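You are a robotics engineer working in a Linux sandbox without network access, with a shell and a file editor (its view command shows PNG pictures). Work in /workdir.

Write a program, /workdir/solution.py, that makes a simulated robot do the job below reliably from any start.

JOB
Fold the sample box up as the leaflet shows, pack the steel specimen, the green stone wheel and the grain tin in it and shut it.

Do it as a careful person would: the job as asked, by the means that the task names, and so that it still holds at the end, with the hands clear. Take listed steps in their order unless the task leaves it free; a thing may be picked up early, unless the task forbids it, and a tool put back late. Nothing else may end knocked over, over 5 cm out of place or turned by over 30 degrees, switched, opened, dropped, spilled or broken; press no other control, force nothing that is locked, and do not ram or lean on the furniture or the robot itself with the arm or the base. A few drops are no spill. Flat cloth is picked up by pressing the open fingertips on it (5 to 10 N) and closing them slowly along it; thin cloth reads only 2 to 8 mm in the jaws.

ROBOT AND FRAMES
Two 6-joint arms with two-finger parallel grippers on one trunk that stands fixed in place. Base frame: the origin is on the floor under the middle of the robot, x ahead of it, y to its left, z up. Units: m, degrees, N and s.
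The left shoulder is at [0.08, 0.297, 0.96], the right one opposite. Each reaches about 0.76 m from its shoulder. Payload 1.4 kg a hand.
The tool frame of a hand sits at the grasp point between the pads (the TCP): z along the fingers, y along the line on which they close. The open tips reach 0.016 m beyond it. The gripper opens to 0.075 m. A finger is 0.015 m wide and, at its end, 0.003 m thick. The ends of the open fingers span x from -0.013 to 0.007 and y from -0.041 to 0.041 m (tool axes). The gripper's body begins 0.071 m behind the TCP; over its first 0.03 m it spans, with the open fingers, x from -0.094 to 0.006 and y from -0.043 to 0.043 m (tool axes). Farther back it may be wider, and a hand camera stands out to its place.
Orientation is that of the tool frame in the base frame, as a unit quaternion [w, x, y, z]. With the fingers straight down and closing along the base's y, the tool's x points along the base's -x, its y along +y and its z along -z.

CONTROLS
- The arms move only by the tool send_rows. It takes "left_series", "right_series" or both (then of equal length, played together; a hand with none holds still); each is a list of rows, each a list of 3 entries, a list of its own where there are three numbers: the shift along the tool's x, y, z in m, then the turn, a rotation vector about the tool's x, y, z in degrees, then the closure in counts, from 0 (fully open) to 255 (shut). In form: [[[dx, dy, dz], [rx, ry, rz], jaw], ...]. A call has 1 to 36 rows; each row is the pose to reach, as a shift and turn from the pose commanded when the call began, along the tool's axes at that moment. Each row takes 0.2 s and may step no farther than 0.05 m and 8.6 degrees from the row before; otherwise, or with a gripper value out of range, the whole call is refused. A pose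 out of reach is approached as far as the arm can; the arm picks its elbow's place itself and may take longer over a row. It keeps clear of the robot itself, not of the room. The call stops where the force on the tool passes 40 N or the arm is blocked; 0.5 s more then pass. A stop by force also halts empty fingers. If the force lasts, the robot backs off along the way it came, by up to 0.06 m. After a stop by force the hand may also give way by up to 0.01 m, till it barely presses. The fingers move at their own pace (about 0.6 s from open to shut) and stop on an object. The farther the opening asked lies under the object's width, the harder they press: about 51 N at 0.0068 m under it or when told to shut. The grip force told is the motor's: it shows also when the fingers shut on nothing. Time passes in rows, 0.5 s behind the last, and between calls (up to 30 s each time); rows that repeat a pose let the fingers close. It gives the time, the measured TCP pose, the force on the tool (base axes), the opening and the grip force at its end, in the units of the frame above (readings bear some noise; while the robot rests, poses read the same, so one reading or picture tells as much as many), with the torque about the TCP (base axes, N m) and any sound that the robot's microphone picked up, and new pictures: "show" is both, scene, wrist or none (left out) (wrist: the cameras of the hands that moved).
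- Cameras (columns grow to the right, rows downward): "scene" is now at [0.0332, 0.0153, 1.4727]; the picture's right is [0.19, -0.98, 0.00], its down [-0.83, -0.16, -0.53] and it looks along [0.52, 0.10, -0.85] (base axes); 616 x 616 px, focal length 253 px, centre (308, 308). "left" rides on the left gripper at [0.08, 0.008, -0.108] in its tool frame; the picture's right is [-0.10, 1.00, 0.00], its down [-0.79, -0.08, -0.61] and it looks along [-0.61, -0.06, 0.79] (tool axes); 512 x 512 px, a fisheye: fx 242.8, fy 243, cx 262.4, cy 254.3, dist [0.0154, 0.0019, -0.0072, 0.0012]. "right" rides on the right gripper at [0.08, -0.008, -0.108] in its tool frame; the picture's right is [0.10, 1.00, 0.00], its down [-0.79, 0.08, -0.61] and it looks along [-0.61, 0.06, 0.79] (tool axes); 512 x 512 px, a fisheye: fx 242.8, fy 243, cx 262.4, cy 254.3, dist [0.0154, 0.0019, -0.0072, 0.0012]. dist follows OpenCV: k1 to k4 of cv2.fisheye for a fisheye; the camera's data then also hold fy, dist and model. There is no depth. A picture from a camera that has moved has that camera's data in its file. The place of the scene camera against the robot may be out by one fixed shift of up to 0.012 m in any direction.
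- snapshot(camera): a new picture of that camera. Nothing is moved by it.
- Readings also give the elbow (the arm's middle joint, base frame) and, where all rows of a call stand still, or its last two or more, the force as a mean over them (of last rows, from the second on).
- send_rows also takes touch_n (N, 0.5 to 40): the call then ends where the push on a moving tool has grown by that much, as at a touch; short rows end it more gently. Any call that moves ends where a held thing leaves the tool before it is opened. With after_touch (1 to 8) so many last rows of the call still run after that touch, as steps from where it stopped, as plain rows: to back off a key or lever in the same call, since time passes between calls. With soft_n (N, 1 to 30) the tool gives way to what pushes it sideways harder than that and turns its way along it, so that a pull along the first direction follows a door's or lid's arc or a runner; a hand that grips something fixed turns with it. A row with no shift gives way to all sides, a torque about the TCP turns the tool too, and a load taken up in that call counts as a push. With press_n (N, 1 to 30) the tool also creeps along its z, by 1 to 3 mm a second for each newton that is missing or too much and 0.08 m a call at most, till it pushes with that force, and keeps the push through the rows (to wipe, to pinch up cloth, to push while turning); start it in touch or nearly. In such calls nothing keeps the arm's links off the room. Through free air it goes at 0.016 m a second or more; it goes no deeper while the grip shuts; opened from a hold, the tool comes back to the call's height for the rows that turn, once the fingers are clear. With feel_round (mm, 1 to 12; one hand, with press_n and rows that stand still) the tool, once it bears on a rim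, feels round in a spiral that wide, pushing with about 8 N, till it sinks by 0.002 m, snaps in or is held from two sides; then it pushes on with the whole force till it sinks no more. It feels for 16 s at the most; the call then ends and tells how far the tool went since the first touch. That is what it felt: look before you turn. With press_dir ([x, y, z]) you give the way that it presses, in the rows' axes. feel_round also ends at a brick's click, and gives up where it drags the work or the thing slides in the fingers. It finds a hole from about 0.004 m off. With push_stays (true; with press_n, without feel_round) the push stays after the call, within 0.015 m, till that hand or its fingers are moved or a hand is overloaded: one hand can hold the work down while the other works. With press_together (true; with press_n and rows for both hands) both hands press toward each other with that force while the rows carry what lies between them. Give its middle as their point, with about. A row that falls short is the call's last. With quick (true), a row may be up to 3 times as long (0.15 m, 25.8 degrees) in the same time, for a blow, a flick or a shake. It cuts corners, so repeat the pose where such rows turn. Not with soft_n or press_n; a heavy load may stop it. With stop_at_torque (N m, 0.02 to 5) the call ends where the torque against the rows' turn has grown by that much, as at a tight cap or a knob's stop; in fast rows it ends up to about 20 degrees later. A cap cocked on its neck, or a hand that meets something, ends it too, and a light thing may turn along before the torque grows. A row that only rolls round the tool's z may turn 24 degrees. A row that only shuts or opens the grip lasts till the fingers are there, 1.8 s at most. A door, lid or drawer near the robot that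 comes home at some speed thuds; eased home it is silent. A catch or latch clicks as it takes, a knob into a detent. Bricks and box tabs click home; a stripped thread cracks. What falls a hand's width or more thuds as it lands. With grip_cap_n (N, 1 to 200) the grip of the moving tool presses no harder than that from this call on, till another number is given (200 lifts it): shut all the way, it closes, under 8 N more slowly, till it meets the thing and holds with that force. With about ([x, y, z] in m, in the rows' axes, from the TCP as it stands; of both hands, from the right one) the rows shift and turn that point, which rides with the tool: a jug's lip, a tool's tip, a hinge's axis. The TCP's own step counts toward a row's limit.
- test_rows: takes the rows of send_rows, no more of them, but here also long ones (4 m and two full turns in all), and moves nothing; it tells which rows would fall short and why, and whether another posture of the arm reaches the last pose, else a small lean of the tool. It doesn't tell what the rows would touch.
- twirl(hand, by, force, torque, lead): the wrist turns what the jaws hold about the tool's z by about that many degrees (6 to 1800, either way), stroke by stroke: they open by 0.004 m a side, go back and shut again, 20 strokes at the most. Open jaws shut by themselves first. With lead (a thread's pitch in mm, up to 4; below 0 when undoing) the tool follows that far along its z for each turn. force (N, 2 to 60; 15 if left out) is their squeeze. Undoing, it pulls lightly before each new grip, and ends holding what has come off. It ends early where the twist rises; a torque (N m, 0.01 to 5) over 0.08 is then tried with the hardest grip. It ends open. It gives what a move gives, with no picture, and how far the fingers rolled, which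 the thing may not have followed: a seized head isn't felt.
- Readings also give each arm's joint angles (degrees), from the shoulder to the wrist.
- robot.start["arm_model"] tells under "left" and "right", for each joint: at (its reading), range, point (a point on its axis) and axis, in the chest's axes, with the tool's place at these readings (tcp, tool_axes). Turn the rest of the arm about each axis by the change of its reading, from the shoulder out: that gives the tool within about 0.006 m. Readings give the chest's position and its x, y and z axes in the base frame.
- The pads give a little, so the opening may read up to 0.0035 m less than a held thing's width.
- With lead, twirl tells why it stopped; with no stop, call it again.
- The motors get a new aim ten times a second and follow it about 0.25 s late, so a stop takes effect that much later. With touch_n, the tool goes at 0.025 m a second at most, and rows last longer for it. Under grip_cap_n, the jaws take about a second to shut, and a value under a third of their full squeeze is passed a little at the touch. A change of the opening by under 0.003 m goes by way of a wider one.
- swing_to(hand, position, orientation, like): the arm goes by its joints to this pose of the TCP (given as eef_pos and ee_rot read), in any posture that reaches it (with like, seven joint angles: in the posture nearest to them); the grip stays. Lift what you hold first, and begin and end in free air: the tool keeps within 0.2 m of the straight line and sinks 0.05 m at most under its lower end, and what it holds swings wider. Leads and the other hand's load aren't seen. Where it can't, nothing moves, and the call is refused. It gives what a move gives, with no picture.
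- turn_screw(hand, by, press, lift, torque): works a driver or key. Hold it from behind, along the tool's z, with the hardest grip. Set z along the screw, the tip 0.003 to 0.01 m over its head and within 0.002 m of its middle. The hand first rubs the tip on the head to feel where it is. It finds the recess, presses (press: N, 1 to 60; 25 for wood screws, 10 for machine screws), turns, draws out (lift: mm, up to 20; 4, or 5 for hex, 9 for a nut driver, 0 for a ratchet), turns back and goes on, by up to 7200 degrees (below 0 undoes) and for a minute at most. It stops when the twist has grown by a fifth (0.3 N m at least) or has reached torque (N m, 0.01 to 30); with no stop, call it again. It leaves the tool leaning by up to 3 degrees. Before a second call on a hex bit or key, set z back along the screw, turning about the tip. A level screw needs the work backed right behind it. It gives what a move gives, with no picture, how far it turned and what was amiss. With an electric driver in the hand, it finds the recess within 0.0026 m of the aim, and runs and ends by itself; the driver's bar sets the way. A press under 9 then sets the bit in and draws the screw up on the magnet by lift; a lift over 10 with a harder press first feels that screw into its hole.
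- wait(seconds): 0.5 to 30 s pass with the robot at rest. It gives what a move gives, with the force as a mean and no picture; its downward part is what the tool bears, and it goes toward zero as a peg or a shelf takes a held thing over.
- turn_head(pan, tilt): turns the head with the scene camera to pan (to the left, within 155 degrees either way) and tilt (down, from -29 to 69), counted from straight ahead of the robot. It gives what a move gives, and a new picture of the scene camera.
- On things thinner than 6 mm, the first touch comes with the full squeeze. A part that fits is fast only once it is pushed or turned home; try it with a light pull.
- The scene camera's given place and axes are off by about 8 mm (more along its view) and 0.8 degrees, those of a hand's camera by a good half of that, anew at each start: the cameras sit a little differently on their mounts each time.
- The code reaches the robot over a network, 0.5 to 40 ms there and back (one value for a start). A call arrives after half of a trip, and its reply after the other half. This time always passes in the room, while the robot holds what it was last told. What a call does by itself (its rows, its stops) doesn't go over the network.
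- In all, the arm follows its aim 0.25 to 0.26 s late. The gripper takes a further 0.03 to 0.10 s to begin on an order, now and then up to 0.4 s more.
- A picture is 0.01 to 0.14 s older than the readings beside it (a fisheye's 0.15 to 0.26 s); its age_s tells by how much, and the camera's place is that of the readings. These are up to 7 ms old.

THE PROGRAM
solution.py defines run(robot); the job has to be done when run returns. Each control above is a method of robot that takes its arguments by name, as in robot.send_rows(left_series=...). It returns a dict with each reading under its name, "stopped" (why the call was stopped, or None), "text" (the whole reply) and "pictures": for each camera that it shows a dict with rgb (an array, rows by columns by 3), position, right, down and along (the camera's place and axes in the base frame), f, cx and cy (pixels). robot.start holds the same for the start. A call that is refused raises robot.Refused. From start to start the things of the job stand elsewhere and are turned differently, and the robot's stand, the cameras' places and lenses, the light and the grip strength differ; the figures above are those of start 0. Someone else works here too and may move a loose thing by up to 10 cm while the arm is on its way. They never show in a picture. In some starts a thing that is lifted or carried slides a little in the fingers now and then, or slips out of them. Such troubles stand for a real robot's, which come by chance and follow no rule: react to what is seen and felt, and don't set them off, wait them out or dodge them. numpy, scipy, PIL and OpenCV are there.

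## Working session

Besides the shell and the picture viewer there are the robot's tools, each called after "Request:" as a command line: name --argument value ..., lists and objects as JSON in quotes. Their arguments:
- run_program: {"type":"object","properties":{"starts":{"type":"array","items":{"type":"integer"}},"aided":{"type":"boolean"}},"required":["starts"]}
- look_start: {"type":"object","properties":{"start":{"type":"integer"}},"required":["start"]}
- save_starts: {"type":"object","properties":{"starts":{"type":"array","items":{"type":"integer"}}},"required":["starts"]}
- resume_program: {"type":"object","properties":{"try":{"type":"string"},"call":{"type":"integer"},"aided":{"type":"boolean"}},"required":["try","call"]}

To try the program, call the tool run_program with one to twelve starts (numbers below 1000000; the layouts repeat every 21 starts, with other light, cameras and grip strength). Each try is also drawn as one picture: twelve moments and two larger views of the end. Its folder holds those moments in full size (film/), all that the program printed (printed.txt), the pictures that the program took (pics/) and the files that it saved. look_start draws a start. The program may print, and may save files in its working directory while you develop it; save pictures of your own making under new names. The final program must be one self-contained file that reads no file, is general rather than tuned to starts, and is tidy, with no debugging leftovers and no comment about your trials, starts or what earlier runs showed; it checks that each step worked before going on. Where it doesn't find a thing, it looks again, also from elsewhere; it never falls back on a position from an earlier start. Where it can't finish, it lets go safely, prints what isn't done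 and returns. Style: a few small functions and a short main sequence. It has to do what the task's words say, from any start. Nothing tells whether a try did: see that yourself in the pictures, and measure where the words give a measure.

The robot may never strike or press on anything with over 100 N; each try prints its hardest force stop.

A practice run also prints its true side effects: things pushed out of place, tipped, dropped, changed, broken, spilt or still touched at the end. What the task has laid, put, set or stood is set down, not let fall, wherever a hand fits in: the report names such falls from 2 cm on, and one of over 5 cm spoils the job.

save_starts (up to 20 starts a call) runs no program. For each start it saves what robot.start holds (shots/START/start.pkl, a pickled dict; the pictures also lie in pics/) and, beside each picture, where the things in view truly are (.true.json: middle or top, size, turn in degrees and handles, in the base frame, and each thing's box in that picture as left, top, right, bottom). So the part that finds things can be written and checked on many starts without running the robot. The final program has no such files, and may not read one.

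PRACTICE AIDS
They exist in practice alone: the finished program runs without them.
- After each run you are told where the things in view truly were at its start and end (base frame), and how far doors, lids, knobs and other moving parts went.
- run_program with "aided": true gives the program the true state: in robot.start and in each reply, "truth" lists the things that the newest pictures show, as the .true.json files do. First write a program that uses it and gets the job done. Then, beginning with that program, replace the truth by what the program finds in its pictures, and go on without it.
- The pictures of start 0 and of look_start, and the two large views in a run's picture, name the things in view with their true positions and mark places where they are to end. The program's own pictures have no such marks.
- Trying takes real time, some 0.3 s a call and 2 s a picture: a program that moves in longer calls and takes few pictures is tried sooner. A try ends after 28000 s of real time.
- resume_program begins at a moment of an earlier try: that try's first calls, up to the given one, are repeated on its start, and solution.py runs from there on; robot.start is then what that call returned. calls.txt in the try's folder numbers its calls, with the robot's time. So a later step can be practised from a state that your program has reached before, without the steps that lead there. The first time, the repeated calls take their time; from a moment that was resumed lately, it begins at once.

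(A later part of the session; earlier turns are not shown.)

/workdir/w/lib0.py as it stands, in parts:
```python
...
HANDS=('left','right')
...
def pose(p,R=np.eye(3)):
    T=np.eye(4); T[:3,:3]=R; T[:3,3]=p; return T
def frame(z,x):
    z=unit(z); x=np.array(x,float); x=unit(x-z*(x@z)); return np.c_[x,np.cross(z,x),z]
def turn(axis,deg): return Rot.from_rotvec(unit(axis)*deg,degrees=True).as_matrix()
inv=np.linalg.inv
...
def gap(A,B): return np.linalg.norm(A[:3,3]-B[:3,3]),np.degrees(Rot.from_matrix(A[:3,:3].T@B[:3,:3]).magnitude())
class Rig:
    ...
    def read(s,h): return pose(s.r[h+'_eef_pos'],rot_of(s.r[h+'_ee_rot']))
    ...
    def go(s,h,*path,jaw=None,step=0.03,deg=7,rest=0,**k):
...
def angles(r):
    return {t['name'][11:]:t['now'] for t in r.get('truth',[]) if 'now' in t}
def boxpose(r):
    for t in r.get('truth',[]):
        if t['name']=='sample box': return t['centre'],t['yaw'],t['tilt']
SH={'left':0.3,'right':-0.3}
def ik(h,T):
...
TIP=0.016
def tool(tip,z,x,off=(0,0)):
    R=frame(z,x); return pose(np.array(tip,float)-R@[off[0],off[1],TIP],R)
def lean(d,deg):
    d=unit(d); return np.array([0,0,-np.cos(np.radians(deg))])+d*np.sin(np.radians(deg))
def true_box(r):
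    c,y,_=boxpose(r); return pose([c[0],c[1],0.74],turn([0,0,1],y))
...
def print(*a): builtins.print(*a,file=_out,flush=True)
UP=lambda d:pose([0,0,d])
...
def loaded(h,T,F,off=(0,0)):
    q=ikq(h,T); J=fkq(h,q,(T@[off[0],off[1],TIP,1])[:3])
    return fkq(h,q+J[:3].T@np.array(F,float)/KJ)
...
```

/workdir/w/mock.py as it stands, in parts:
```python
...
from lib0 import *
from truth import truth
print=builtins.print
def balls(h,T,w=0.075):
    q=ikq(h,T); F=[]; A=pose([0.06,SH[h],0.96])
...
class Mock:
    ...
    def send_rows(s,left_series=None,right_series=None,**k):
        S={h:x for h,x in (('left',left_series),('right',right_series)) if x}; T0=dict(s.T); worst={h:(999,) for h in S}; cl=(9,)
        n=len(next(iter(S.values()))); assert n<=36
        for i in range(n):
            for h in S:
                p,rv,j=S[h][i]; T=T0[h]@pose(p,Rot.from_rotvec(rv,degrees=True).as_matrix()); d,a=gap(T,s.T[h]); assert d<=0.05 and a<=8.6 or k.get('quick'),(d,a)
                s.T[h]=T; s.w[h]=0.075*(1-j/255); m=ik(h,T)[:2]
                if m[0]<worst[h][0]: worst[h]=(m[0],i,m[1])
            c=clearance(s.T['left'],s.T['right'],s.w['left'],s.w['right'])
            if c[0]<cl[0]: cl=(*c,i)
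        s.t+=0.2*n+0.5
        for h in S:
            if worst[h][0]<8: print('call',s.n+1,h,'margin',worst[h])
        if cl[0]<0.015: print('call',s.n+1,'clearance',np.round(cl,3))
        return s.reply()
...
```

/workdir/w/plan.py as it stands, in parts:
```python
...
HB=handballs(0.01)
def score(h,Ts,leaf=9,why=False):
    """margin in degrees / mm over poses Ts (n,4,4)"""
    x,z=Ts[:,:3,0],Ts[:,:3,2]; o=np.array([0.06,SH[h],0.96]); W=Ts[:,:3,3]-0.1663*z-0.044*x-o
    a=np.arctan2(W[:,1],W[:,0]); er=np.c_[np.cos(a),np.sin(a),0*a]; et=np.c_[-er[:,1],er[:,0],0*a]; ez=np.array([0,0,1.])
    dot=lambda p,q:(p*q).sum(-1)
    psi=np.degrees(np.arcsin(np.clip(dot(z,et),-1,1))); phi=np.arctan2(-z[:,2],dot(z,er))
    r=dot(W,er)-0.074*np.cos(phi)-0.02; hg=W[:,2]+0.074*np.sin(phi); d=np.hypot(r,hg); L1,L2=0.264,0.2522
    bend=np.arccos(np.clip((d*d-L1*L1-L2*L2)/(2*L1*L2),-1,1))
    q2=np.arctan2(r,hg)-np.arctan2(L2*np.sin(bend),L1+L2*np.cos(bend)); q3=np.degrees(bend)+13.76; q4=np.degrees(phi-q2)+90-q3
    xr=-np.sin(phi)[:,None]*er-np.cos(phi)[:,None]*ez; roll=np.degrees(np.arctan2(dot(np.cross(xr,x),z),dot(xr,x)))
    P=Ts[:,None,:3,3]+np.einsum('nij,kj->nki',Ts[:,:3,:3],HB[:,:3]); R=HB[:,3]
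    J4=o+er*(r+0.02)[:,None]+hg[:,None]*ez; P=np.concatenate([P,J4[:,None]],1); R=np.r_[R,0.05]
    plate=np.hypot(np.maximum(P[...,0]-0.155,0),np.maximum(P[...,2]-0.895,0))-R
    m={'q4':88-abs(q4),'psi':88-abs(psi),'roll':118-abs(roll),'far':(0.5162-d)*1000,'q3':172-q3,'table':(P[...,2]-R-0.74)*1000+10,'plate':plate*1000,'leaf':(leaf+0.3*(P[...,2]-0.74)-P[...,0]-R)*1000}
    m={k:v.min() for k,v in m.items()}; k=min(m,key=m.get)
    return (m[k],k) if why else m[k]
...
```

View /workdir/w/a.png

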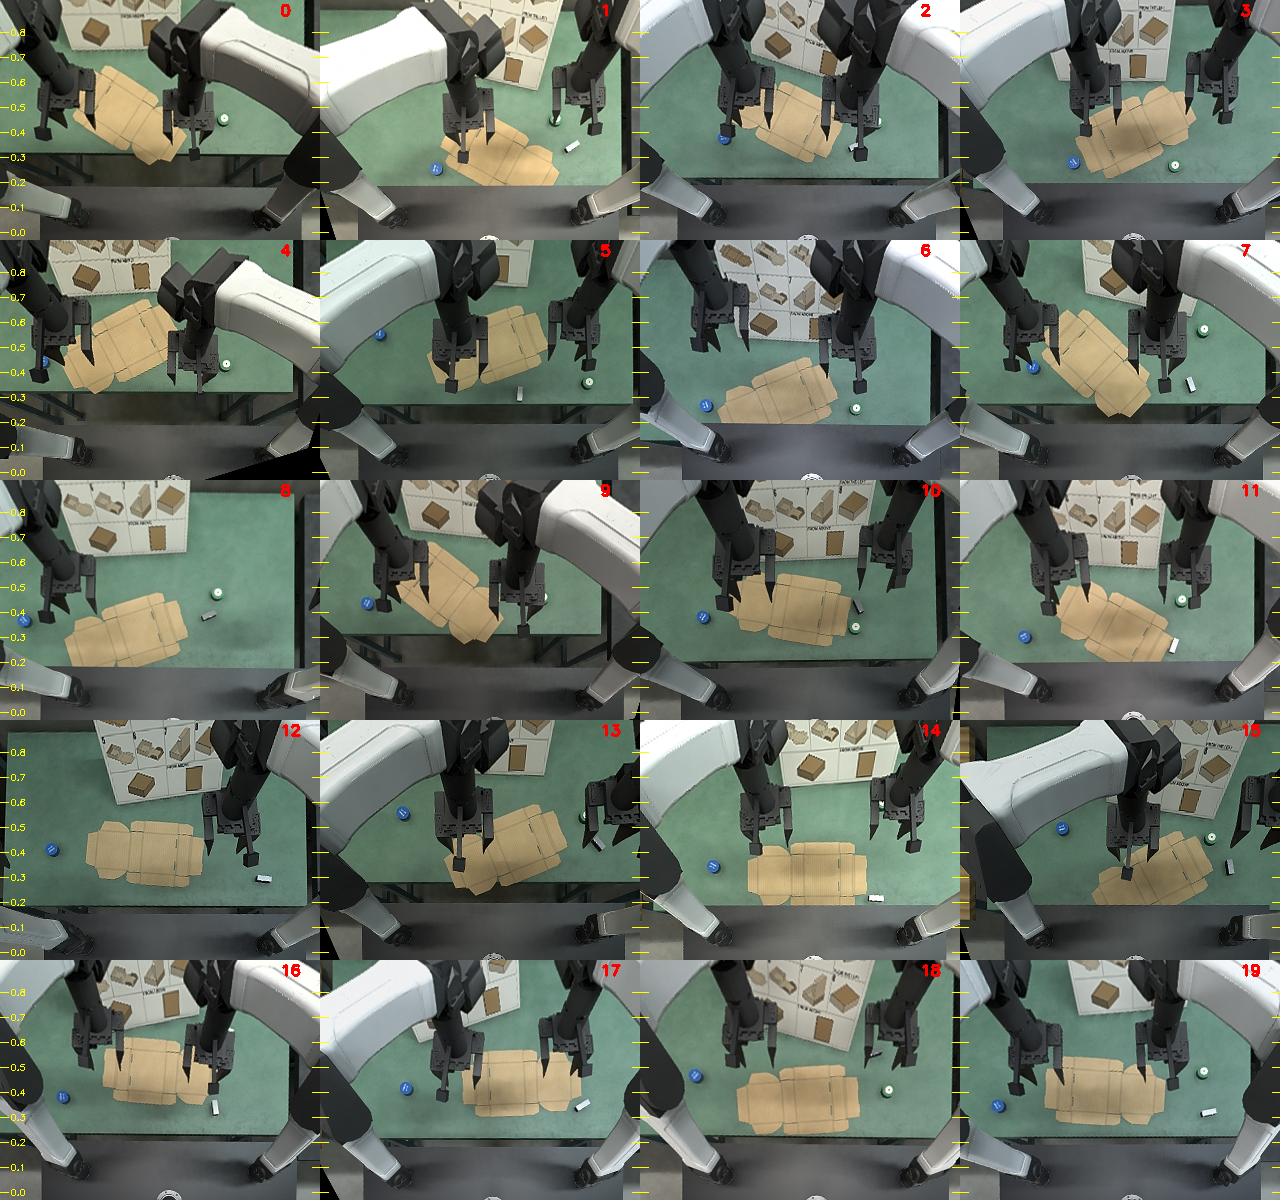

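```bash
cd /workdir; python3 - <<'E'
from PIL import Image
import glob
a=Image.open('runs/021_start12/pics/002_left.png').resize((700,700),Image.LANCZOS)
f=sorted(glob.glob('runs/018_start12/film/*.png')); print(f, Image.open(f[0]).size)
b=Image.open(f[5]); 
im=Image.new('RGB',(700+b.size[0],max(700,b.size[1]))); im.paste(a,(0,0)); im.paste(b,(700,0)); im.save('w/a.png')
E
```

```text
['runs/018_start12/film/00_0s.png', 'runs/018_start12/film/01_7s.png', 'runs/018_start12/film/02_9s.png', 'runs/018_start12/film/03_20s.png', 'runs/018_start12/film/04_31s.png', 'runs/018_start12/film/05_33s.png', 'runs/018_start12/film/06_42s.png', 'runs/018_start12/film/07_48s.png', 'runs/018_start12/film/08_56s.png', 'runs/018_start12/film/09_63s.png', 'runs/018_start12/film/10_64s.png', 'runs/018_start12/film/11_74s.png'] (640, 400)
```

View /workdir/w/a.png

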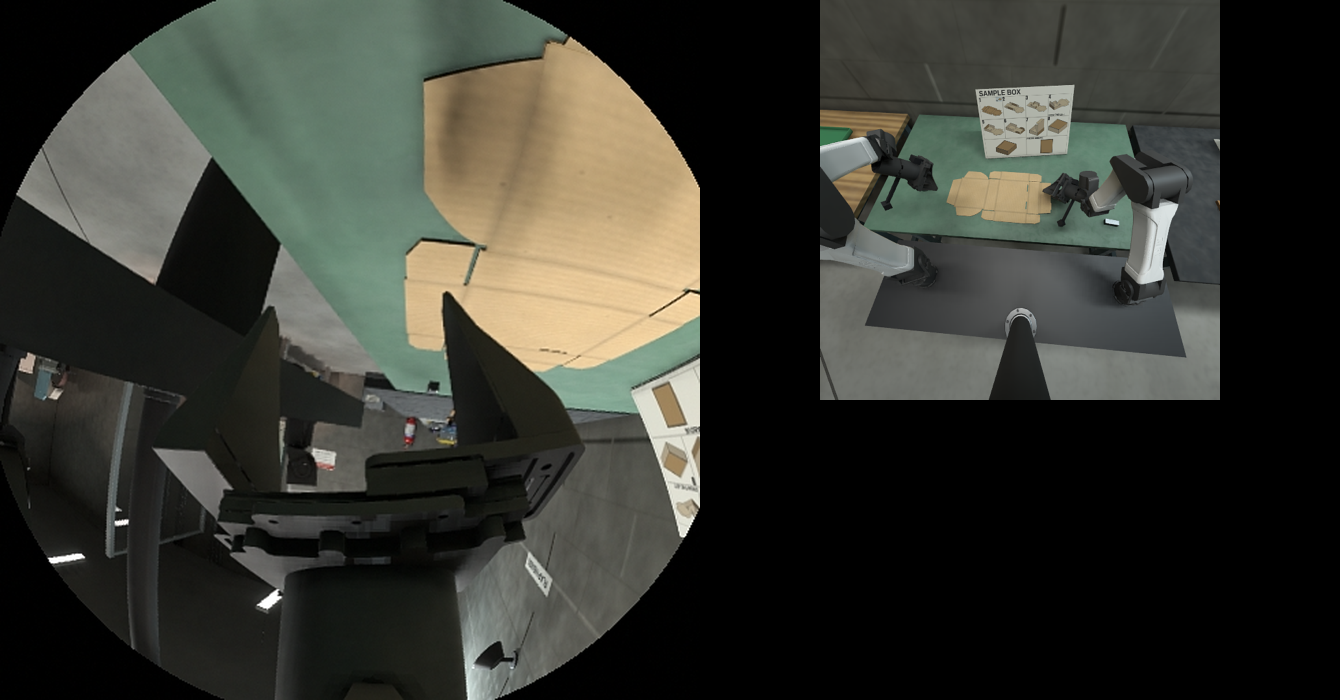

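```bash
cd /workdir; cat > w/e14.py <<'E'
def run(robot):
    g=Rig(robot); B=true_box(g.r); RB=B[:3,:3]; A={}
    S={'left':-1,'right':1}   # which side each hand takes
    def st(tag):
        A.update(angles(g.r)); Bn=true_box(g.r)
        s=f'{tag:6s} t={g.r["t"]:.1f}'
        for h in HANDS:
            s+=f" | {(((inv(Bn)@g.read(h))@[0,OFF[h][1],TIP,1])[:3]*1000).round(1)} {(RB.T@g.r[h+'_ft_force']).round(1)}"
        print(s,A.get('left side'),A.get('right side'),boxpose(g.r),g.r['stopped'] or '')
    def R(h,al): return frame(lean([-S[h],0,0],al)+np.array([0,0.2*(1 if h=='left' else -1),0]),[0,-1 if h=='right' else 1,0] if 0 else XD[h])
    XD={'left':[0,1,0],'right':[0,-1,0]}
    OFF={h:(0,0) for h in HANDS}
    def W(h,x,z,fx=0,fz=0,al=0):
        Q=R(h,al); s=S[h]
        return loaded(h,B@tool([s*x,0.0,z],Q[:,2],Q[:,0],off=OFF[h]),RB@[-s*fx,0,fz],OFF[h])
    def both(*steps,**k): return g.both({h:[W(h,*s) for s in steps] for h in HANDS},**k)
    for h in HANDS: print(h,ik(h,W(h,0.15,0.1))[:2],ik(h,W(h,0.13,0,14))[:2])
    g.jaw={h:255 for h in HANDS}
    for h in HANDS: g.go(h,W(h,0.15,0.12))
    for al in (0,10,-10):
        print('== lean',al)
        e=0.1325
        both((0.15,0.02,0,0,al),(0.148,0.001,0,-2,al),(e,0.001,1,-1.5,al),step=0.012); st('down')
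        both((e,0.001,5,-1,al),step=0.012); st('5N')
        both((e,0.001,9,-0.5,al),step=0.012); st('9N')
        both((e,0.012,9,0.3,al),step=0.012); st('up12')
        both((e-0.001,0.014,13,0.3,al),step=0.012,show='scene'); st('13N')
        ok=True
        for th in (25,35,45,55):
            c,s=np.cos(np.radians(th)),np.sin(np.radians(th))
            both((e-0.048*(1-c),0.048*s,11,0.3,al),step=0.012); st(f'th{th}')
            if A['left side']+A['right side']<10: ok=False; break
        both((0.15,0.03,0,0,al),step=0.03,show='scene'); st('off')
        B=true_box(g.r); RB=B[:3,:3]
        if ok: break
    pickle.dump(g.log,open('log.pkl','wb'))
E
cat w/lib0.py w/e14.py > solution.py; python3 w/mock.py 3; cat /tmp/out.txt | head -3
```

```text
call 1 left margin (np.float64(-13.915259157501538), 16, array([ -16.4,   36.6,   82.8,   53. ,   -8.5, -131.9]))
call 2 right margin (np.float64(7.398178591036725), 9, array([ 45.2,   9.9, 121.2,  44.9,  10.6, 110.6]))
call 3 left margin (np.float64(-15.254871515627059), 14, array([ -18.2,   46.8,   96.9,   31.2,   -8.5, -133.3]))
call 3 right margin (np.float64(7.398178591036711), 3, array([ 45.2,  15.5, 126.2,  34.4,  10.6, 110.6]))
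call 4 left margin (np.float64(-15.016533148299175), 0, array([ -18.5,   46.9,   97.1,   32.2,   -9.2, -133. ]))
call 4 right margin (np.float64(7.269905717243219), 3, array([ 43.5,  30.3, 124.8,  12.9,   8.5, 110.7]))
call 5 left margin (np.float64(-14.009173564394075), 0, array([ -19.5,   47.2,   97.8,   36.1,  -12.3, -132. ]))
call 5 right margin (np.float64(6.261547991828181), 3, array([ 43. ,  29.5, 123.5,   7.5,   7.3, 111.7]))
call 6 left margin (np.float64(-13.238961648980279), 1, array([ -20.3,   45.6,   97.9,   40.5,  -14.8, -131.2]))
call 6 right margin (np.float64(6.26155612941092), 1, array([ 43. ,  27.4, 123.1,   9.7,   7.7, 111.7]))
call 7 left margin (np.float64(-13.024656245528831), 0, array([ -20.6,   45.6,   98.1,   41.6,  -15.5, -131. ]))
call 7 right margin (np.float64(5.314326000315205), 3, array([ 42.4,  26.6, 121.6,   5. ,   6.3, 112.7]))
call 8 left margin (np.float64(-13.159758716115675), 1, array([ -21.2,   44.1,   99.1,   43.2,  -16.3, -131.2]))
call 8 right margin (np.float64(5.668584593213012), 0, array([ 42.4,  26.5, 121.4,   7.2,   6.7, 112.3]))
call 9 left margin (np.float64(-13.56086881967849), 0, array([ -21.6,   42.6,   99.8,   43.8,  -16.3, -131.6]))
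call 9 right margin (np.float64(6.2757382664317305), 0, array([ 42.2,  25.8, 119.8,  11.4,   7.1, 111.7]))
call 10 left margin (np.float64(-14.085094809123007), 0, array([ -22.2,   41. ,  100.8,   44.2,  -16.3, -132.1]))
call 10 right margin (np.float64(6.583735782322421), 0, array([ 41.9,  25.6, 118.1,  13.4,   7.2, 111.4]))
call 11 left margin (np.float64(-14.722676062823666), 0, array([ -22.8,   39.5,  102. ,   44.2,  -16.3, -132.7]))
call 11 right margin (np.float64(6.93839941456163), 0, array([ 41.5,  25.8, 116.2,  15.2,   7.3, 111.1]))
call 12 left margin (np.float64(-14.519998560764606), 0, array([ -21.3,   40.3,   99.9,   43. ,  -14.6, -132.5]))
call 12 right margin (np.float64(7.128523188079299), 0, array([ 42.1,  24.7, 119. ,  17.3,   7.9, 110.9]))
mock time 19.200000000000003 calls 12
left (np.float64(-13.915259157501566), array([ -16.4,   38. ,   85.3,   49.2,   -8.5, -131.9])) (np.float64(-12.214226234367004), array([ -21.8,   47.7,  100. ,   43.4,  -18.3, -130.2]))
right (np.float64(7.398178591036711), array([ 45.2,  12.2, 123.7,  40.2,  10.6, 110.6])) (np.float64(5.153141216657744), array([ 42.2,  29.2, 121.3,   0.9,   5.9, 112.8]))
== lean 0
```

```bash
cd /workdir; sed -i "s/XD={'left':\[0,1,0\],'right':\[0,-1,0\]}/XD={'left':[0,-1,0],'right':[0,1,0]}/" w/e14.py; cat w/lib0.py w/e14.py > solution.py; python3 w/mock.py 3; cat /tmp/out.txt | head -3
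```

```text
mock time 19.0 calls 12
left (np.float64(25.056944535861092), array([-23.9,  52.3,  56.1,  62.9,  -7.4,  40.5])) (np.float64(32.4871536643375), array([-29.4,  57.4,  75.3,  55.5, -18.5,  35.2]))
right (np.float64(44.25053723493619), array([ 59.3,  17.5, 112.3,  43.7,   9.3, -55.2])) (np.float64(57.39279894723852), array([ 55.6,  31.6, 111.8,   7.2,   1.6, -60.6]))
== lean 0
```

Request:
run_program --starts '[3]' --aided true

```text
start 3: the program crashed; ended at 15 s after 7 calls; force stops 0; side effects: none; picture: runs/022_start3/film.png
truly, at the start (base frame, m): sample box middle [0.37, 0.044, 0.741], turned -155.0 degrees; steel specimen middle [0.47, -0.364, 0.75], turned 123.0 degrees; sample box inside top [0.371, 0.042, 0.743], turned -155.0 degrees; green stone wheel middle [0.255, -0.16, 0.749], turned 13.0 degrees; grain tin middle [0.266, 0.233, 0.749], turned -144.0 degrees; sample box right lid wing middle [0.365, -0.168, 0.741], turned to 0.0 degrees (shut 90.0, open 0.0); sample box front wall middle [0.329, 0.131, 0.741], turned to -0.0 degrees (shut 90.0, open 0.0); sample box wall top middle [0.318, 0.155, 0.741], turned to -0.0 degrees (shut 90.0, open 0.0); sample box right front ear middle [0.233, 0.087, 0.741], turned to -0.0 degrees (shut 90.0, open 0.0); sample box inner wall middle [0.306, 0.18, 0.741], turned to 0.0 degrees (shut 90.0, open 0.0); sample box right side middle [0.275, -0.001, 0.741], turned to -0.0 degrees (shut 90.0, open 0.0); sample box right back ear middle [0.315, -0.087, 0.741], turned to 0.0 degrees (shut 90.0, open 0.0); sample box lid middle [0.45, -0.125, 0.741], turned to 0.0 degrees (shut 90.0, open 0.0); sample box left front ear middle [0.424, 0.177, 0.741], turned to -0.0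 degrees (shut 90.0, open 0.0); sample box lid flap middle [0.486, -0.202, 0.741], turned to 0.0 degrees (shut 90.0, open 0.0); sample box left side middle [0.466, 0.089, 0.741], turned to -0.0 degrees (shut 90.0, open 0.0)
truly, at the end (base frame, m): sample box middle [0.369, 0.043, 0.742], turned -155.0 degrees; steel specimen middle [0.47, -0.364, 0.75], turned 123.0 degrees; sample box inside top [0.369, 0.041, 0.743], turned -155.0 degrees; green stone wheel middle [0.255, -0.16, 0.749], turned 13.0 degrees; grain tin middle [0.266, 0.233, 0.749], turned -144.0 degrees; sample box left side middle [0.464, 0.088, 0.742], turned to 0.9 degrees (shut 90.0, open 0.0); sample box right side middle [0.273, -0.002, 0.742], turned to 0.9 degrees (shut 90.0, open 0.0); sample box right front ear middle [0.232, 0.087, 0.742], turned to 0.0 degrees (shut 90.0, open 0.0); sample box left front ear middle [0.423, 0.176, 0.742], turned to -0.0 degrees (shut 90.0, open 0.0); sample box left back ear middle [0.504, 0.001, 0.742], turned to 0.0 degrees (shut 90.0, open 0.0); sample box right back ear middle [0.313, -0.088, 0.742], turned to 0.0 degrees (shut 90.0, open 0.0); sample box front wall middle [0.328, 0.13, 0.742], turned to -0.1 degrees (shut 90.0, open 0.0); sample box back wall middle [0.409, -0.044, 0.742], turned to -0.1 degrees (shut 90.0, open 0.0); sample box wall top middle [0.317, 0.155, 0.742], turned to 0.0 degrees (shut 90.0, open 0.0); box leaflet middle [0.685, 0.084, 0.873], turned -91.0 degrees; sample box left lid wing middle [0.535, -0.088, 0.742], turned to 0.1 degrees (shut 90.0, open 0.0)
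truly, parts that move: sample box right lid wing turns from 90 (shut) to 0 (open) degrees: 0 at the start, 0 to 0 on the way, 0 at the end; sample box front wall turns from 90 (shut) to 0 (open) degrees: -0 at the start, -0.1 to -0 on the way, -0.1 at the end; sample box wall top turns from 90 (shut) to 0 (open) degrees: -0 at the start, -0 to -0 on the way, 0 at the end; sample box right front ear turns from 90 (shut) to 0 (open) degrees: -0 at the start, -0 to -0 on the way, 0 at the end; sample box inner wall turns from 90 (shut) to 0 (open) degrees: 0 at the start, 0 to 0 on the way, -0 at the end; sample box right side turns from 90 (shut) to 0 (open) degrees: -0 at the start, -0 to 1.3 on the way, 0.9 at the end; sample box right back ear turns from 90 (shut) to 0 (open) degrees: 0 at the start, 0 to 0 on the way, 0 at the end; sample box lid turns from 90 (shut) to 0 (open) degrees: 0 at the start, 0 to 0 on the way, 0 at the end
Traceback (most recent call last):
  File "solution.py", line 166, in run
    both((e-0.001,0.014,13,0.3,al),step=0.012,show='scene'); st('13N')
    ~~~~^^^^^^^^^^^^^^^^^^^^^^^^^^^^^^^^^^^^^^^^^^^^^^^^^^^
  File "solution.py", line 155, in both
    def both(*steps,**k): return g.both({h:[W(h,*s) for s in steps] for h in HANDS},**k)
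                                 ~~~~~~^^^^^^^^^^^^^^^^^^^^^^^^^^^^^^^^^^^^^^^^^^^^^^^^^
  File "solution.py", line 57, in both
    if r['stopped'] or short: print('!!',r['stopped'],short); raise RuntimeError(short)
                                                              ^^^^^^^^^^^^^^^^^^^^^^^^^
RuntimeError: []
```

```bash
cd /workdir; cat $(ls -d runs/* | tail -1)/out.txt
```

```text
left (np.float64(25.056944535861092), array([-23.9,  52.3,  56.1,  62.9,  -7.4,  40.5])) (np.float64(32.4871536643375), array([-29.4,  57.4,  75.3,  55.5, -18.5,  35.2]))
right (np.float64(44.25053723493619), array([ 59.3,  17.5, 112.3,  43.7,   9.3, -55.2])) (np.float64(57.39279894723852), array([ 55.6,  31.6, 111.8,   7.2,   1.6, -60.6]))
== lean 0
down   t=9.9 | [-140.6   -0.1    1.1] [-2.8  2.1  1. ] | [149.3   2.2   2.7] [3.6 0.6 5.7] -0.0 -0.0 ([0.37, 0.044, 0.741], -155.0, 0) 
5N     t=11.1 | [-129.9   -0.4    1.1] [-6.5  0.   1.9] | [127.5  -2.    3.9] [5.3 1.4 1.3] -0.0 -0.0 ([0.373, 0.045, 0.742], -155.0, 0) 
9N     t=12.4 | [-128.9   -0.2    1. ] [-9.2  0.6  2. ] | [125.7  -2.5   3.9] [ 9.1 -0.2  0.9] -0.0 -0.0 ([0.372, 0.045, 0.742], -155.0, 0) 
up12   t=13.3 | [-129.5   -2.     7.5] [-9.   0.6 -1.3] | [125.2  -1.6  10.3] [ 6.5 -0.4 -0.8] 1.5 1.3 ([0.369, 0.043, 0.746], -155.0, 0) 
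!! stopped in row 4 (right hand): the arm was blocked (hand on something outside); the commanded pose is now the measured one []
```

```bash
cd /workdir; cat runs/022*/calls.txt | cut -c1-300; python3 - <<'E'
import sys; sys.path.insert(0,'w')
from lib0 import *
import builtins; print=builtins.print
B=pose([0.37,0.044,0.74],turn([0,0,1],-155)); RB=B[:3,:3]
for h,s,xd in (('left',-1,-1),('right',1,1)):
    Q=frame(np.array([0,-0.2*xd,-1]),[0,xd,0]); T=B@tool([s*0.13,0,0.01],Q[:,2],Q[:,0])
    for F in (5,9,13): print(h,F,gap(T,loaded(h,T,RB@[-s*F,0,0])))
E
```

```text
1 2.5 s send_rows
2 6.4 s send_rows
3 9.9 s send_rows
4 11.1 s send_rows
5 12.4 s send_rows
6 13.3 s send_rows
7 15.2 s send_rows
left 5 (np.float64(0.03627134457988985), np.float64(7.506861169751075))
left 9 (np.float64(0.06467583580325899), np.float64(13.50507911597717))
left 13 (np.float64(0.09240473189778431), np.float64(19.492866772936225))
right 5 (np.float64(0.042712040914869506), np.float64(8.957543837765057))
right 9 (np.float64(0.07723535721318715), np.float64(16.100669060190427))
right 13 (np.float64(0.1119058896988079), np.float64(23.220357855322227))
```

```bash
cd /workdir; cat > w/e15.py <<'E'
def run(robot):
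    g=Rig(robot); B=true_box(g.r); RB=B[:3,:3]; A={}
    S={'left':-1,'right':1}; XD={'left':[0,-1,0],'right':[0,1,0]}
    def st(h,tag,off):
        A.update(angles(g.r)); Bn=true_box(g.r)
        print(f'{tag:6s} t={g.r["t"]:.1f}',(((inv(Bn)@g.read(h))@[0,off[1],TIP,1])[:3]*1000).round(1),(RB.T@g.r[h+'_ft_force']).round(1),A.get(h+' side'),boxpose(g.r),g.r['stopped'] or '')
    g.jaw={h:255 for h in HANDS}
    for h,o,variants in (('right','left',((255,0,7),(255,12,7),(255,22,7),(0,10,7),(0,18,7))),('left','right',((0,18,7),(0,10,7),(255,22,7),(255,12,7),(255,0,7)))):
        s=S[h]; B=true_box(g.r); RB=B[:3,:3]
        H=B@tool([-s*0.01,0,0.003],lean([s,0.5*(1 if o=='left' else -1),0],30),XD[o])
        def HL(f): return loaded(o,H,RB@[s*f,0,-10])
        def W(x,z,fx=0,fz=0):
            return loaded(h,B@tool([s*x,0.0,z],Q[:,2],Q[:,0],off=off),RB@[-s*fx,0,fz],off)
        def E(th,n,t):
            c,sn=np.cos(np.radians(th)),np.sin(np.radians(th)); return W(0.0815+L*c,0.001+L*sn,n*c+t*sn,-n*sn+t*c)
        first=True
        for jaw,al,N in variants:
            Q=frame(lean([-s,0,0],al),XD[h]); off=(0,0) if jaw else (0,0.0375*np.sign(Q[0,1])*s); L=0.048+(0.002 if jaw else 0)
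            print('==',h,jaw,al,N); g.jaw[h]=jaw
            if first: g.go(h,W(0.15,0.12)); g.go(o,UP(0.08)@H,UP(0.02)@H); g.go(o,H,HL(0),step=0.02); first=False
            g.go(h,W(0.148,0.02),W(0.143,0.001,0,-1.5),W(0.131,0.001,1.5,-1.5),step=0.012)
            g.both({h:[E(0,N,-1)],o:[HL(N/2)]},step=0.02); st(h,'push',off)
            g.go(h,E(8,N,2.5),E(18,N,3),step=0.02); st(h,'18',off)
            if A[h+' side']>3: g.go(h,E(30,N,3),step=0.02); st(h,'30',off)
            if A[h+' side']>15: g.go(h,E(45,N,3),step=0.02); st(h,'45',off)
            g.both({h:[W(0.15,0.03)],o:[HL(0)]},step=0.03,show='scene'); st(h,'off',off)
            B=true_box(g.r); RB=B[:3,:3]
            if A[h+' side']>5: break
        g.go(o,H,UP(0.1)@H)
    pickle.dump(g.log,open('log.pkl','wb'))
E
cat w/lib0.py w/e15.py > solution.py; python3 w/mock.py 3
```

```text
call 1 clearance [-0.023 43.    17.    16.   ]
call 2 clearance [-0.031 43.    17.     0.   ]
call 10 left margin (np.float64(-16.681398656093975), 2, array([-24.8,  73.4,  13.8, 104.7, -13.7,  41.6]))
call 13 left margin (np.float64(-15.03996510047899), 7, array([-25. ,  83.8,  13.8,  94.3, -13.7,  41.4]))
call 14 left margin (np.float64(-12.404502016315194), 0, array([-27.6,  85.5,  16.4,  94.5, -17.7,  38.9]))
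call 15 left margin (np.float64(-10.754441460257064), 0, array([-28.5,  83.4,  18. ,  98. , -20.2,  37.9]))
call 16 left margin (np.float64(-7.54177594567247), 0, array([-29.1,  78.7,  25.5,  95.5, -20.8,  37.5]))
call 17 left margin (np.float64(-15.039965100478877), 2, array([-24.8,  82.7,  13.8,  95.4, -13.7,  41.6]))
mock time 29.399999999999995 calls 18
```

```bash
cd /workdir; python3 - <<'E'
s=open('w/e15.py').read()
s=s.replace("    for h,o,variants in","    g.go('left',pose([0.4,0.3,0.97],g.cmd['left'][:3,:3]))\n    for h,o,variants in").replace("((0,18,7),(0,10,7),(255,22,7),(255,12,7),(255,0,7))","((255,-8,7),(255,3,7),(255,3,9))")
open('w/e15.py','w').write(s)
E
cat w/lib0.py w/e15.py > solution.py; python3 w/mock.py 3
```

```text
mock time 32.49999999999999 calls 19
```

Request:
run_program --starts '[3]' --aided true

```text
start 3: the program crashed; ended at 12 s after 5 calls; force stops 0; side effects: sample box is still touched; picture: runs/023_start3/film.png
truly, at the start (base frame, m): sample box middle [0.37, 0.044, 0.741], turned -155.0 degrees; steel specimen middle [0.47, -0.364, 0.75], turned 123.0 degrees; sample box inside top [0.371, 0.042, 0.743], turned -155.0 degrees; green stone wheel middle [0.255, -0.16, 0.749], turned 13.0 degrees; grain tin middle [0.266, 0.233, 0.749], turned -144.0 degrees; sample box right lid wing middle [0.365, -0.168, 0.741], turned to 0.0 degrees (shut 90.0, open 0.0); sample box front wall middle [0.329, 0.131, 0.741], turned to -0.0 degrees (shut 90.0, open 0.0); sample box wall top middle [0.318, 0.155, 0.741], turned to -0.0 degrees (shut 90.0, open 0.0); sample box right front ear middle [0.233, 0.087, 0.741], turned to -0.0 degrees (shut 90.0, open 0.0); sample box inner wall middle [0.306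, 0.18, 0.741], turned to 0.0 degrees (shut 90.0, open 0.0); sample box right side middle [0.275, -0.001, 0.741], turned to -0.0 degrees (shut 90.0, open 0.0); sample box right back ear middle [0.315, -0.087, 0.741], turned to 0.0 degrees (shut 90.0, open 0.0); sample box lid middle [0.45, -0.125, 0.741], turned to 0.0 degrees (shut 90.0, open 0.0); sample box left front ear middle [0.424, 0.177, 0.741], turned to -0.0 degrees (shut 90.0, open 0.0); sample box lid flap middle [0.486, -0.202, 0.741], turned to 0.0 degrees (shut 90.0, open 0.0); sample box left side middle [0.466, 0.089, 0.741], turned to -0.0 degrees (shut 90.0, open 0.0)
truly, at the end (base frame, m): sample box middle [0.37, 0.044, 0.741], turned -155.0 degrees; steel specimen middle [0.47, -0.364, 0.75], turned 123.0 degrees; sample box inside top [0.371, 0.042, 0.743], turned -155.0 degrees; green stone wheel middle [0.255, -0.16, 0.749], turned 13.0 degrees; grain tin middle [0.266, 0.233, 0.749], turned -144.0 degrees; sample box right side middle [0.275, -0.001, 0.741], turned to 0.0 degrees (shut 90.0, open 0.0); sample box left side middle [0.466, 0.089, 0.741], turned to 0.0 degrees (shut 90.0, open 0.0); sample box front wall middle [0.329, 0.131, 0.741], turned to 0.0 degrees (shut 90.0, open 0.0); sample box back wall middle [0.411, -0.043, 0.741], turned to 0.0 degrees (shut 90.0, open 0.0); sample box right front ear middle [0.233, 0.087, 0.742], turned to -0.0 degrees (shut 90.0, open 0.0); sample box right back ear middle [0.315, -0.087, 0.742], turned to 0.0 degrees (shut 90.0, open 0.0); sample box wall top middle [0.318, 0.155, 0.742], turned to -0.0 degrees (shut 90.0, open 0.0); sample box left back ear middle [0.506, 0.003, 0.742], turned to 0.0 degrees (shut 90.0, open 0.0); sample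 box left front ear middle [0.424, 0.177, 0.742], turned to -0.0 degrees (shut 90.0, open 0.0); sample box inner wall middle [0.306, 0.18, 0.742], turned to -0.0 degrees (shut 90.0, open 0.0); sample box lid middle [0.45, -0.125, 0.742], turned to -0.0 degrees (shut 90.0, open 0.0)
truly, parts that move: sample box right lid wing turns from 90 (shut) to 0 (open) degrees: 0 at the start, 0 to 0 on the way, 0 at the end; sample box front wall turns from 90 (shut) to 0 (open) degrees: -0 at the start, -0 to -0 on the way, 0 at the end; sample box wall top turns from 90 (shut) to 0 (open) degrees: -0 at the start, -0 to -0 on the way, -0 at the end; sample box right front ear turns from 90 (shut) to 0 (open) degrees: -0 at the start, -0 to -0 on the way, -0 at the end; sample box inner wall turns from 90 (shut) to 0 (open) degrees: 0 at the start, 0 to 0 on the way, -0 at the end; sample box right side turns from 90 (shut) to 0 (open) degrees: -0 at the start, -0 to -0 on the way, 0 at the end; sample box right back ear turns from 90 (shut) to 0 (open) degrees: 0 at the start, 0 to 0 on the way, 0 at the end; sample box lid turns from 90 (shut) to 0 (open) degrees: 0 at the start, 0 to 0 on the way, -0 at the end
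Traceback (most recent call last):
  File "solution.py", line 161, in run
    g.go(h,W(0.148,0.02),W(0.143,0.001,0,-1.5),W(0.131,0.001,1.5,-1.5),step=0.012)
    ~~~~^^^^^^^^^^^^^^^^^^^^^^^^^^^^^^^^^^^^^^^^^^^^^^^^^^^^^^^^^^^^^^^^^^^^^^^^^^
  File "solution.py", line 44, in go
    if short: raise RuntimeError(short)
              ^^^^^^^^^^^^^^^^^^^^^^^^^
RuntimeError: ["row 9 (row 9: the arm would meet the robot's body; short by 0.013 m and 0.0 degrees)"]
```

```bash
cd /workdir; cat $(ls -d runs/* | tail -1)/out.txt
```

```text
== right 255 0 7
!! None ["row 9 (row 9: the arm would meet the robot's body; short by 0.013 m and 0.0 degrees)"]
```

```bash
cd /workdir; python3 - <<'E'
s=open('w/mock.py').read()
s=s.replace("from truth import truth\n","from truth import truth\nfrom plan import score\n")
s=s.replace("m=ik(h,T)[:2]\n","m=score(h,T[None],why=True,skip=('table',)); m=(round(m[0]),(m[1],ik(h,T)[1]))\n")
open('w/mock.py','w').write(s)
s=open('w/plan.py').read()
s=s.replace("leaf=9,why=False):","leaf=9,why=False,skip=()):").replace("m={k:v.min() for k,v in m.items()}","m={k:v.min() for k,v in m.items() if k not in skip}")
open('w/plan.py','w').write(s)
s=open('w/e15.py').read()
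s=s.replace("XD={'left':[0,-1,0],'right':[0,1,0]}","XD={'left':[0,1,0],'right':[0,-1,0]}").replace("g.go('left',pose([0.4,0.3,0.97],g.cmd['left'][:3,:3]))","g.go('right',pose([0.4,-0.3,0.97],g.cmd['right'][:3,:3]))")
a=s.index("for h,o,variants in"); b=s.index("\n",a)
s=s[:a]+"for h,o,variants in (('left','right',((255,0,7),(255,12,7),(255,22,7),(0,10,7),(0,18,7))),):"+s[b:]
s=s.replace("lean([s,0.5*(1 if o=='left' else -1),0],30)","lean([s*0.3,1,0],35)").replace("lean([s*0.3,1,0],35),XD[o]","lean([s*0.0,1,0],35),[1,-1,0]")
open('w/e15.py','w').write(s)
E
cat w/lib0.py w/e15.py > solution.py; python3 w/mock.py 2
```

```text
call 1 right margin (6, 0, ('q4', array([35.2,  9. , 89.2, 82. ,  0.3, 34.9])))
call 3 clearance [-0.021 17.    14.    16.   ]
call 5 clearance [-0.031 17.    15.    13.   ]
call 6 clearance [-0.04 17.   15.    1.  ]
call 7 clearance [-0.024 17.    15.     0.   ]
call 8 clearance [-0.024 26.    16.     0.   ]
call 9 clearance [-0.016 17.    14.     1.   ]
call 10 clearance [-0.023 17.    23.     6.   ]
mock time 21.0 calls 10
```

```bash
cd /workdir; cat > w/lib1.py <<'E'
def hand_balls(w):
    S=[[-0.044,0,z,0.033] for z in (-0.185,-0.155,-0.125)]
    S+=[[x,y,-0.086,0.021] for x in (-0.078,-0.044,-0.01) for y in (-0.028,0,0.028)]
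    for s in (-1,1): S+=[[-0.01,s*(w/2+0.007),-0.03,0.013],[-0.008,s*(w/2+0.01),-0.058,0.016],[-0.045,s*(w/2+0.004),-0.05,0.012]]
    S+=[[0.039,0,-0.137,0.009],[0.066,0,-0.126,0.009],[0.088,0,-0.118,0.022]]
    return np.array(S)
ROOM={'leaf':9.0}
def arm(h,T,w=0.01):
    """margins (dict of arrays) and collision balls of an arm at tool poses T (...,4,4)"""
    HB=hand_balls(w); dot=lambda p,q:(p*q).sum(-1); N=lambda v:v[...,None]
    x,z=T[...,:3,0],T[...,:3,2]; o=np.array([0.06,SH[h],0.96]); W=T[...,:3,3]-0.1663*z-0.044*x-o; ez=np.array([0,0,1.])
    a=np.arctan2(W[...,1],W[...,0]); er=np.stack([np.cos(a),np.sin(a),0*a],-1); et=np.cross(ez,er)
    psi=np.degrees(np.arcsin(np.clip(dot(z,et),-1,1))); phi=np.arctan2(-z[...,2],dot(z,er))
    r=dot(W,er)-0.074*np.cos(phi)-0.02; hg=W[...,2]+0.074*np.sin(phi); d=np.hypot(r,hg); L1,L2=0.264,0.2522
    bend=np.arccos(np.clip((d*d-L1*L1-L2*L2)/(2*L1*L2),-1,1))
    q2=np.arctan2(r,hg)-np.arctan2(L2*np.sin(bend),L1+L2*np.cos(bend)); q3=np.degrees(bend)+13.76; q4=np.degrees(phi-q2)+90-q3
    up=N(np.sin(phi))*er+N(np.cos(phi))*ez; roll=np.degrees(np.arctan2(dot(np.cross(-up,x),z),dot(-up,x)))
    El=o+er*N(0.02+L1*np.sin(q2))+N(L1*np.cos(q2))*ez; J4=o+er*N(r+0.02)+N(hg)*ez
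    P=T[...,None,:3,3]+np.einsum('...ij,kj->...ki',T[...,:3,:3],HB[:,:3])
    P=np.concatenate([P,np.stack([J4,(J4*2+El)/3,(J4+El*2)/3,El,o+W+0.045*up,o+W+0.075*up],-2)],-2); R=np.r_[HB[:,3],0.05,0.045,0.045,0.055,0.036,0.036]
    m={'q4':88-abs(q4),'psi':88-abs(psi),'roll':118-abs(roll),'far':(0.5162-d)*1000,'q3':172-q3,
       'table':(P[...,2]-R-0.74).min(-1)*1000+15,
       'plate':(np.hypot(np.maximum(P[...,0]-0.155,0),np.maximum(P[...,2]-0.895,0))-R).min(-1)*1000,
       'leaf':np.where(P[...,2]-R>1.01,1,ROOM['leaf']+0.3*(P[...,2]-0.74)-P[...,0]-R).min(-1)*1000+10}
    return m,P,R
OTHER={'left':'right','right':'left'}
def margin(h,T,other=None,w=0.01,wo=0.01,why=False):
    """T (c,n,4,4): candidate paths; other (m,4,4): the other hand's poses"""
    m,P,R=arm(h,T,w)
    if other is not None:
        _,Q,S=arm(OTHER[h],np.asarray(other),wo); Q=Q.reshape(-1,3); S=np.tile(S,len(other))
        D=np.sqrt(np.maximum((P*P).sum(-1)[...,None]+(Q*Q).sum(-1)-2*P@Q.T,0))-S
        m['other']=(D.min(-1)-R).min(-1)*1000
    m={k:v.min(-1) for k,v in m.items()}
    return m if why else np.min(list(m.values()),0)
def best_path(h,C,other=None,cost=0,cap=30,**k):
    C=np.asarray(C); s=margin(h,C,other,**k); i=np.argmax(np.minimum(s,cap)-cost)
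    m=margin(h,C[i:i+1],other,why=True,**k); kk=min(m,key=lambda a:m[a][0]); print('   best',h,i,round(s[i]),kk)
    return i,s[i]
def heading(d): return np.array([np.cos(np.radians(d)),np.sin(np.radians(d)),0])
def hold_pose(h,tip,other=None):
    K=[(al,az,ro) for al in (0,15,25,35,45) for az in range(0,360 if al else 1,30) for ro in range(0,360,30)]
    C=np.array([tool(tip,lean(heading(az),al),heading(ro)) for al,az,ro in K])
    i,s=best_path(h,np.stack([C,UP(0.05)@C],1),other,cost=np.array([k[0] for k in K])*0.1); print('   hold',K[i])
    return C[i]
E
python3 - <<'E'
s=open('/workdir/w/e15.py').read()
a=s.index("        H=B@tool("); b=s.index("\n",a)
s=s[:a]+"        H=hold_pose(o,(B@[-s*0.01,0,0.003,1])[:3],[B@tool([s*x,0,0.02],lean([-s,0,0],0),XD[h]) for x in (0.15,0.08)])"+s[b:]
s=s.replace("XD={'left':[0,1,0]","XD={'left':[0,1,0]")
open('/workdir/w/e15.py','w').write(s)
E
cat w/lib0.py w/lib1.py w/e15.py > solution.py; python3 w/mock.py 2; head -3 /tmp/out.txt
```

```text
call 1 right margin (6, 0, ('q4', array([35.2,  9. , 89.2, 82. ,  0.3, 34.9])))
call 6 clearance [-0.001 29.    43.     2.   ]
call 7 clearance [ 0.002 29.    43.     0.   ]
call 8 clearance [ 0.005 38.    43.     0.   ]
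mock time 19.8 calls 10
   best right 208 15 other
   hold (25, 120, 120)
== left 255 0 7
```

Request:
run_program --starts '[2]' --aided true

```text
start 2: the program ran to its end; ended at 41 s after 26 calls; force stops 0; side effects: none; picture: runs/024_start2/film.png
truly, at the start (base frame, m): sample box middle [0.444, 0.047, 0.741], turned -27.0 degrees; steel specimen middle [0.344, -0.19, 0.75], turned 116.0 degrees; sample box inside top [0.444, 0.049, 0.743], turned -27.0 degrees; green stone wheel middle [0.44, -0.276, 0.749], turned -58.0 degrees; grain tin middle [0.371, 0.327, 0.749], turned -88.0 degrees; sample box left side middle [0.349, 0.094, 0.741], turned to -0.0 degrees (shut 90.0, open 0.0); sample box left back ear middle [0.392, 0.179, 0.741], turned to 0.0 degrees (shut 90.0, open 0.0); sample box left front ear middle [0.306, 0.007, 0.741], turned to -0.0 degrees (shut 90.0, open 0.0); sample box inner wall middle [0.376, -0.087, 0.741], turned to 0.0 degrees (shut 90.0, open 0.0); sample box left lid wing middle [0.443, 0.259, 0.741], turned to 0.0 degrees (shut 90.0, open 0.0); sample box wall top middle [0.388, -0.063, 0.741], turned to -0.0 degrees (shut 90.0, open 0.0); sample box back wall middle [0.486, 0.133, 0.741], turned to -0.0 degrees (shut 90.0, open 0.0); sample box front wall middle [0.401, -0.039, 0.741], turned to -0.0 degrees (shut 90.0, open 0.0); sample box lid middle [0.527, 0.214, 0.741], turned to 0.0 degrees (shut 90.0, open 0.0); sample box right front ear middle [0.494, -0.087, 0.741], turned to -0.0 degrees (shut 90.0, open 0.0); sample box right side middle [0.538, 0.0, 0.741], turned to -0.0 degrees (shut 90.0, open 0.0)
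truly, at the end (base frame, m): sample box middle [0.446, 0.047, 0.741], turned -27.0 degrees; steel specimen middle [0.344, -0.19, 0.75], turned 116.0 degrees; sample box inside top [0.446, 0.049, 0.743], turned -27.0 degrees; green stone wheel middle [0.44, -0.276, 0.749], turned -58.0 degrees; grain tin middle [0.371, 0.327, 0.749], turned -88.0 degrees; sample box left side middle [0.351, 0.095, 0.742], turned to 1.3 degrees (shut 90.0, open 0.0); sample box left back ear middle [0.394, 0.18, 0.742], turned to 0.0 degrees (shut 90.0, open 0.0); sample box left front ear middle [0.307, 0.008, 0.742], turned to 0.0 degrees (shut 90.0, open 0.0); sample box front wall middle [0.402, -0.038, 0.742], turned to 0.0 degrees (shut 90.0, open 0.0); sample box right side middle [0.54, 0.0, 0.742], turned to 0.0 degrees (shut 90.0, open 0.0); sample box back wall middle [0.489, 0.133, 0.741], turned to 0.0 degrees (shut 90.0, open 0.0); sample box wall top middle [0.39, -0.063, 0.742], turned to -0.0 degrees (shut 90.0, open 0.0); sample box right front ear middle [0.496, -0.087, 0.742], turned to 0.0 degrees (shut 90.0, open 0.0); sample box right back ear middle [0.583, 0.085, 0.742], turned to 0.0 degrees (shut 90.0, open 0.0); sample box inner wall middle [0.378, -0.087, 0.742], turned to -0.0 degrees (shut 90.0, open 0.0); sample box left lid wing middle [0.446, 0.259, 0.742], turned to -0.0 degrees (shut 90.0, open 0.0)
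truly, parts that move: sample box left side turns from 90 (shut) to 0 (open) degrees: -0 at the start, -0 to 10.8 on the way, 1.3 at the end; sample box left back ear turns from 90 (shut) to 0 (open) degrees: 0 at the start, 0 to 0 on the way, 0 at the end; sample box left front ear turns from 90 (shut) to 0 (open) degrees: -0 at the start, -0 to -0 on the way, 0 at the end; sample box inner wall turns from 90 (shut) to 0 (open) degrees: 0 at the start, 0 to 0 on the way, -0 at the end; sample box left lid wing turns from 90 (shut) to 0 (open) degrees: 0 at the start, 0 to 0 on the way, -0 at the end; sample box wall top turns from 90 (shut) to 0 (open) degrees: -0 at the start, -0 to -0 on the way, -0 at the end; sample box back wall turns from 90 (shut) to 0 (open) degrees: -0 at the start, -0 to -0 on the way, 0 at the end; sample box front wall turns from 90 (shut) to 0 (open) degrees: -0 at the start, -0 to -0 on the way, 0 at the end
```

```bash
cd /workdir; cat $(ls -d runs/* | tail -1)/out.txt
```

```text
   best right 208 15 other
   hold (25, 120, 120)
== left 255 0 7
push   t=15.8 [-133.6   -1.1    2.4] [-7.9 -1.1  2.7] -0.0 ([0.444, 0.047, 0.741], -27.0, 0) 
18     t=16.7 [-131.3   -0.7   11.9] [-5.9 -0.4 -1.7] 10.8 ([0.444, 0.047, 0.741], -27.0, 0) 
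30     t=17.5 [-90.1  -7.9  30.6] [-0.8 -0.3  0.1] 0.0 ([0.444, 0.047, 0.741], -27.0, 0) 
off    t=18.6 [-148.3    0.4   29.5] [ 1.4  0.3 -1.4] 0.0 ([0.444, 0.047, 0.741], -27.0, 0) 
== left 255 12 7
push   t=21.6 [-74.3 -13.6  25. ] [-0.   0.2  0.2] 0.0 ([0.444, 0.047, 0.741], -27.0, 0) 
18     t=22.6 [-65.2 -13.4  44.2] [-0.5  0.8 -0.4] 0.0 ([0.444, 0.047, 0.741], -27.0, 0) 
off    t=23.7 [-147.5    0.7   30. ] [1.7 0.1 0. ] 0.0 ([0.444, 0.047, 0.741], -27.0, 0) 
== left 255 22 7
push   t=26.7 [-82.  -13.3  30.9] [ 0.1  0.3 -1.1] 0.0 ([0.444, 0.047, 0.741], -27.0, 0) 
18     t=27.6 [-69.5 -12.7  52.2] [-0.1 -0.  -0.8] 0.0 ([0.444, 0.047, 0.741], -27.0, 0) 
off    t=28.8 [-144.9    1.4   30.2] [-0.2 -0.2  1.2] 0.0 ([0.444, 0.047, 0.741], -27.0, 0) 
== left 0 10 7
push   t=32.3 [-130.5   -1.8    3.3] [-7.6  0.1 -0.2] 0.5 ([0.445, 0.047, 0.741], -27.0, 0) 
18     t=33.2 [-76.2 -10.1  30.8] [ 0.3 -0.8  0.8] 1.3 ([0.445, 0.047, 0.741], -27.0, 0) 
off    t=34.4 [-148.5   -0.7   28.2] [-0.5  0.3  0.7] 1.3 ([0.445, 0.047, 0.741], -27.0, 0) 
== left 0 18 7
push   t=37.4 [-130.7   -2.1    3. ] [-7.2  0.   0.5] 0.0 ([0.446, 0.047, 0.741], -27.0, 0) 
18     t=38.3 [-69.7 -13.4  40. ] [0.7 0.1 1.2] 1.3 ([0.446, 0.047, 0.741], -27.0, 0) 
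off    t=39.5 [-149.2    2.2   28.7] [-0.   0.1 -0.3] 1.3 ([0.446, 0.047, 0.741], -27.0, 0) 
```

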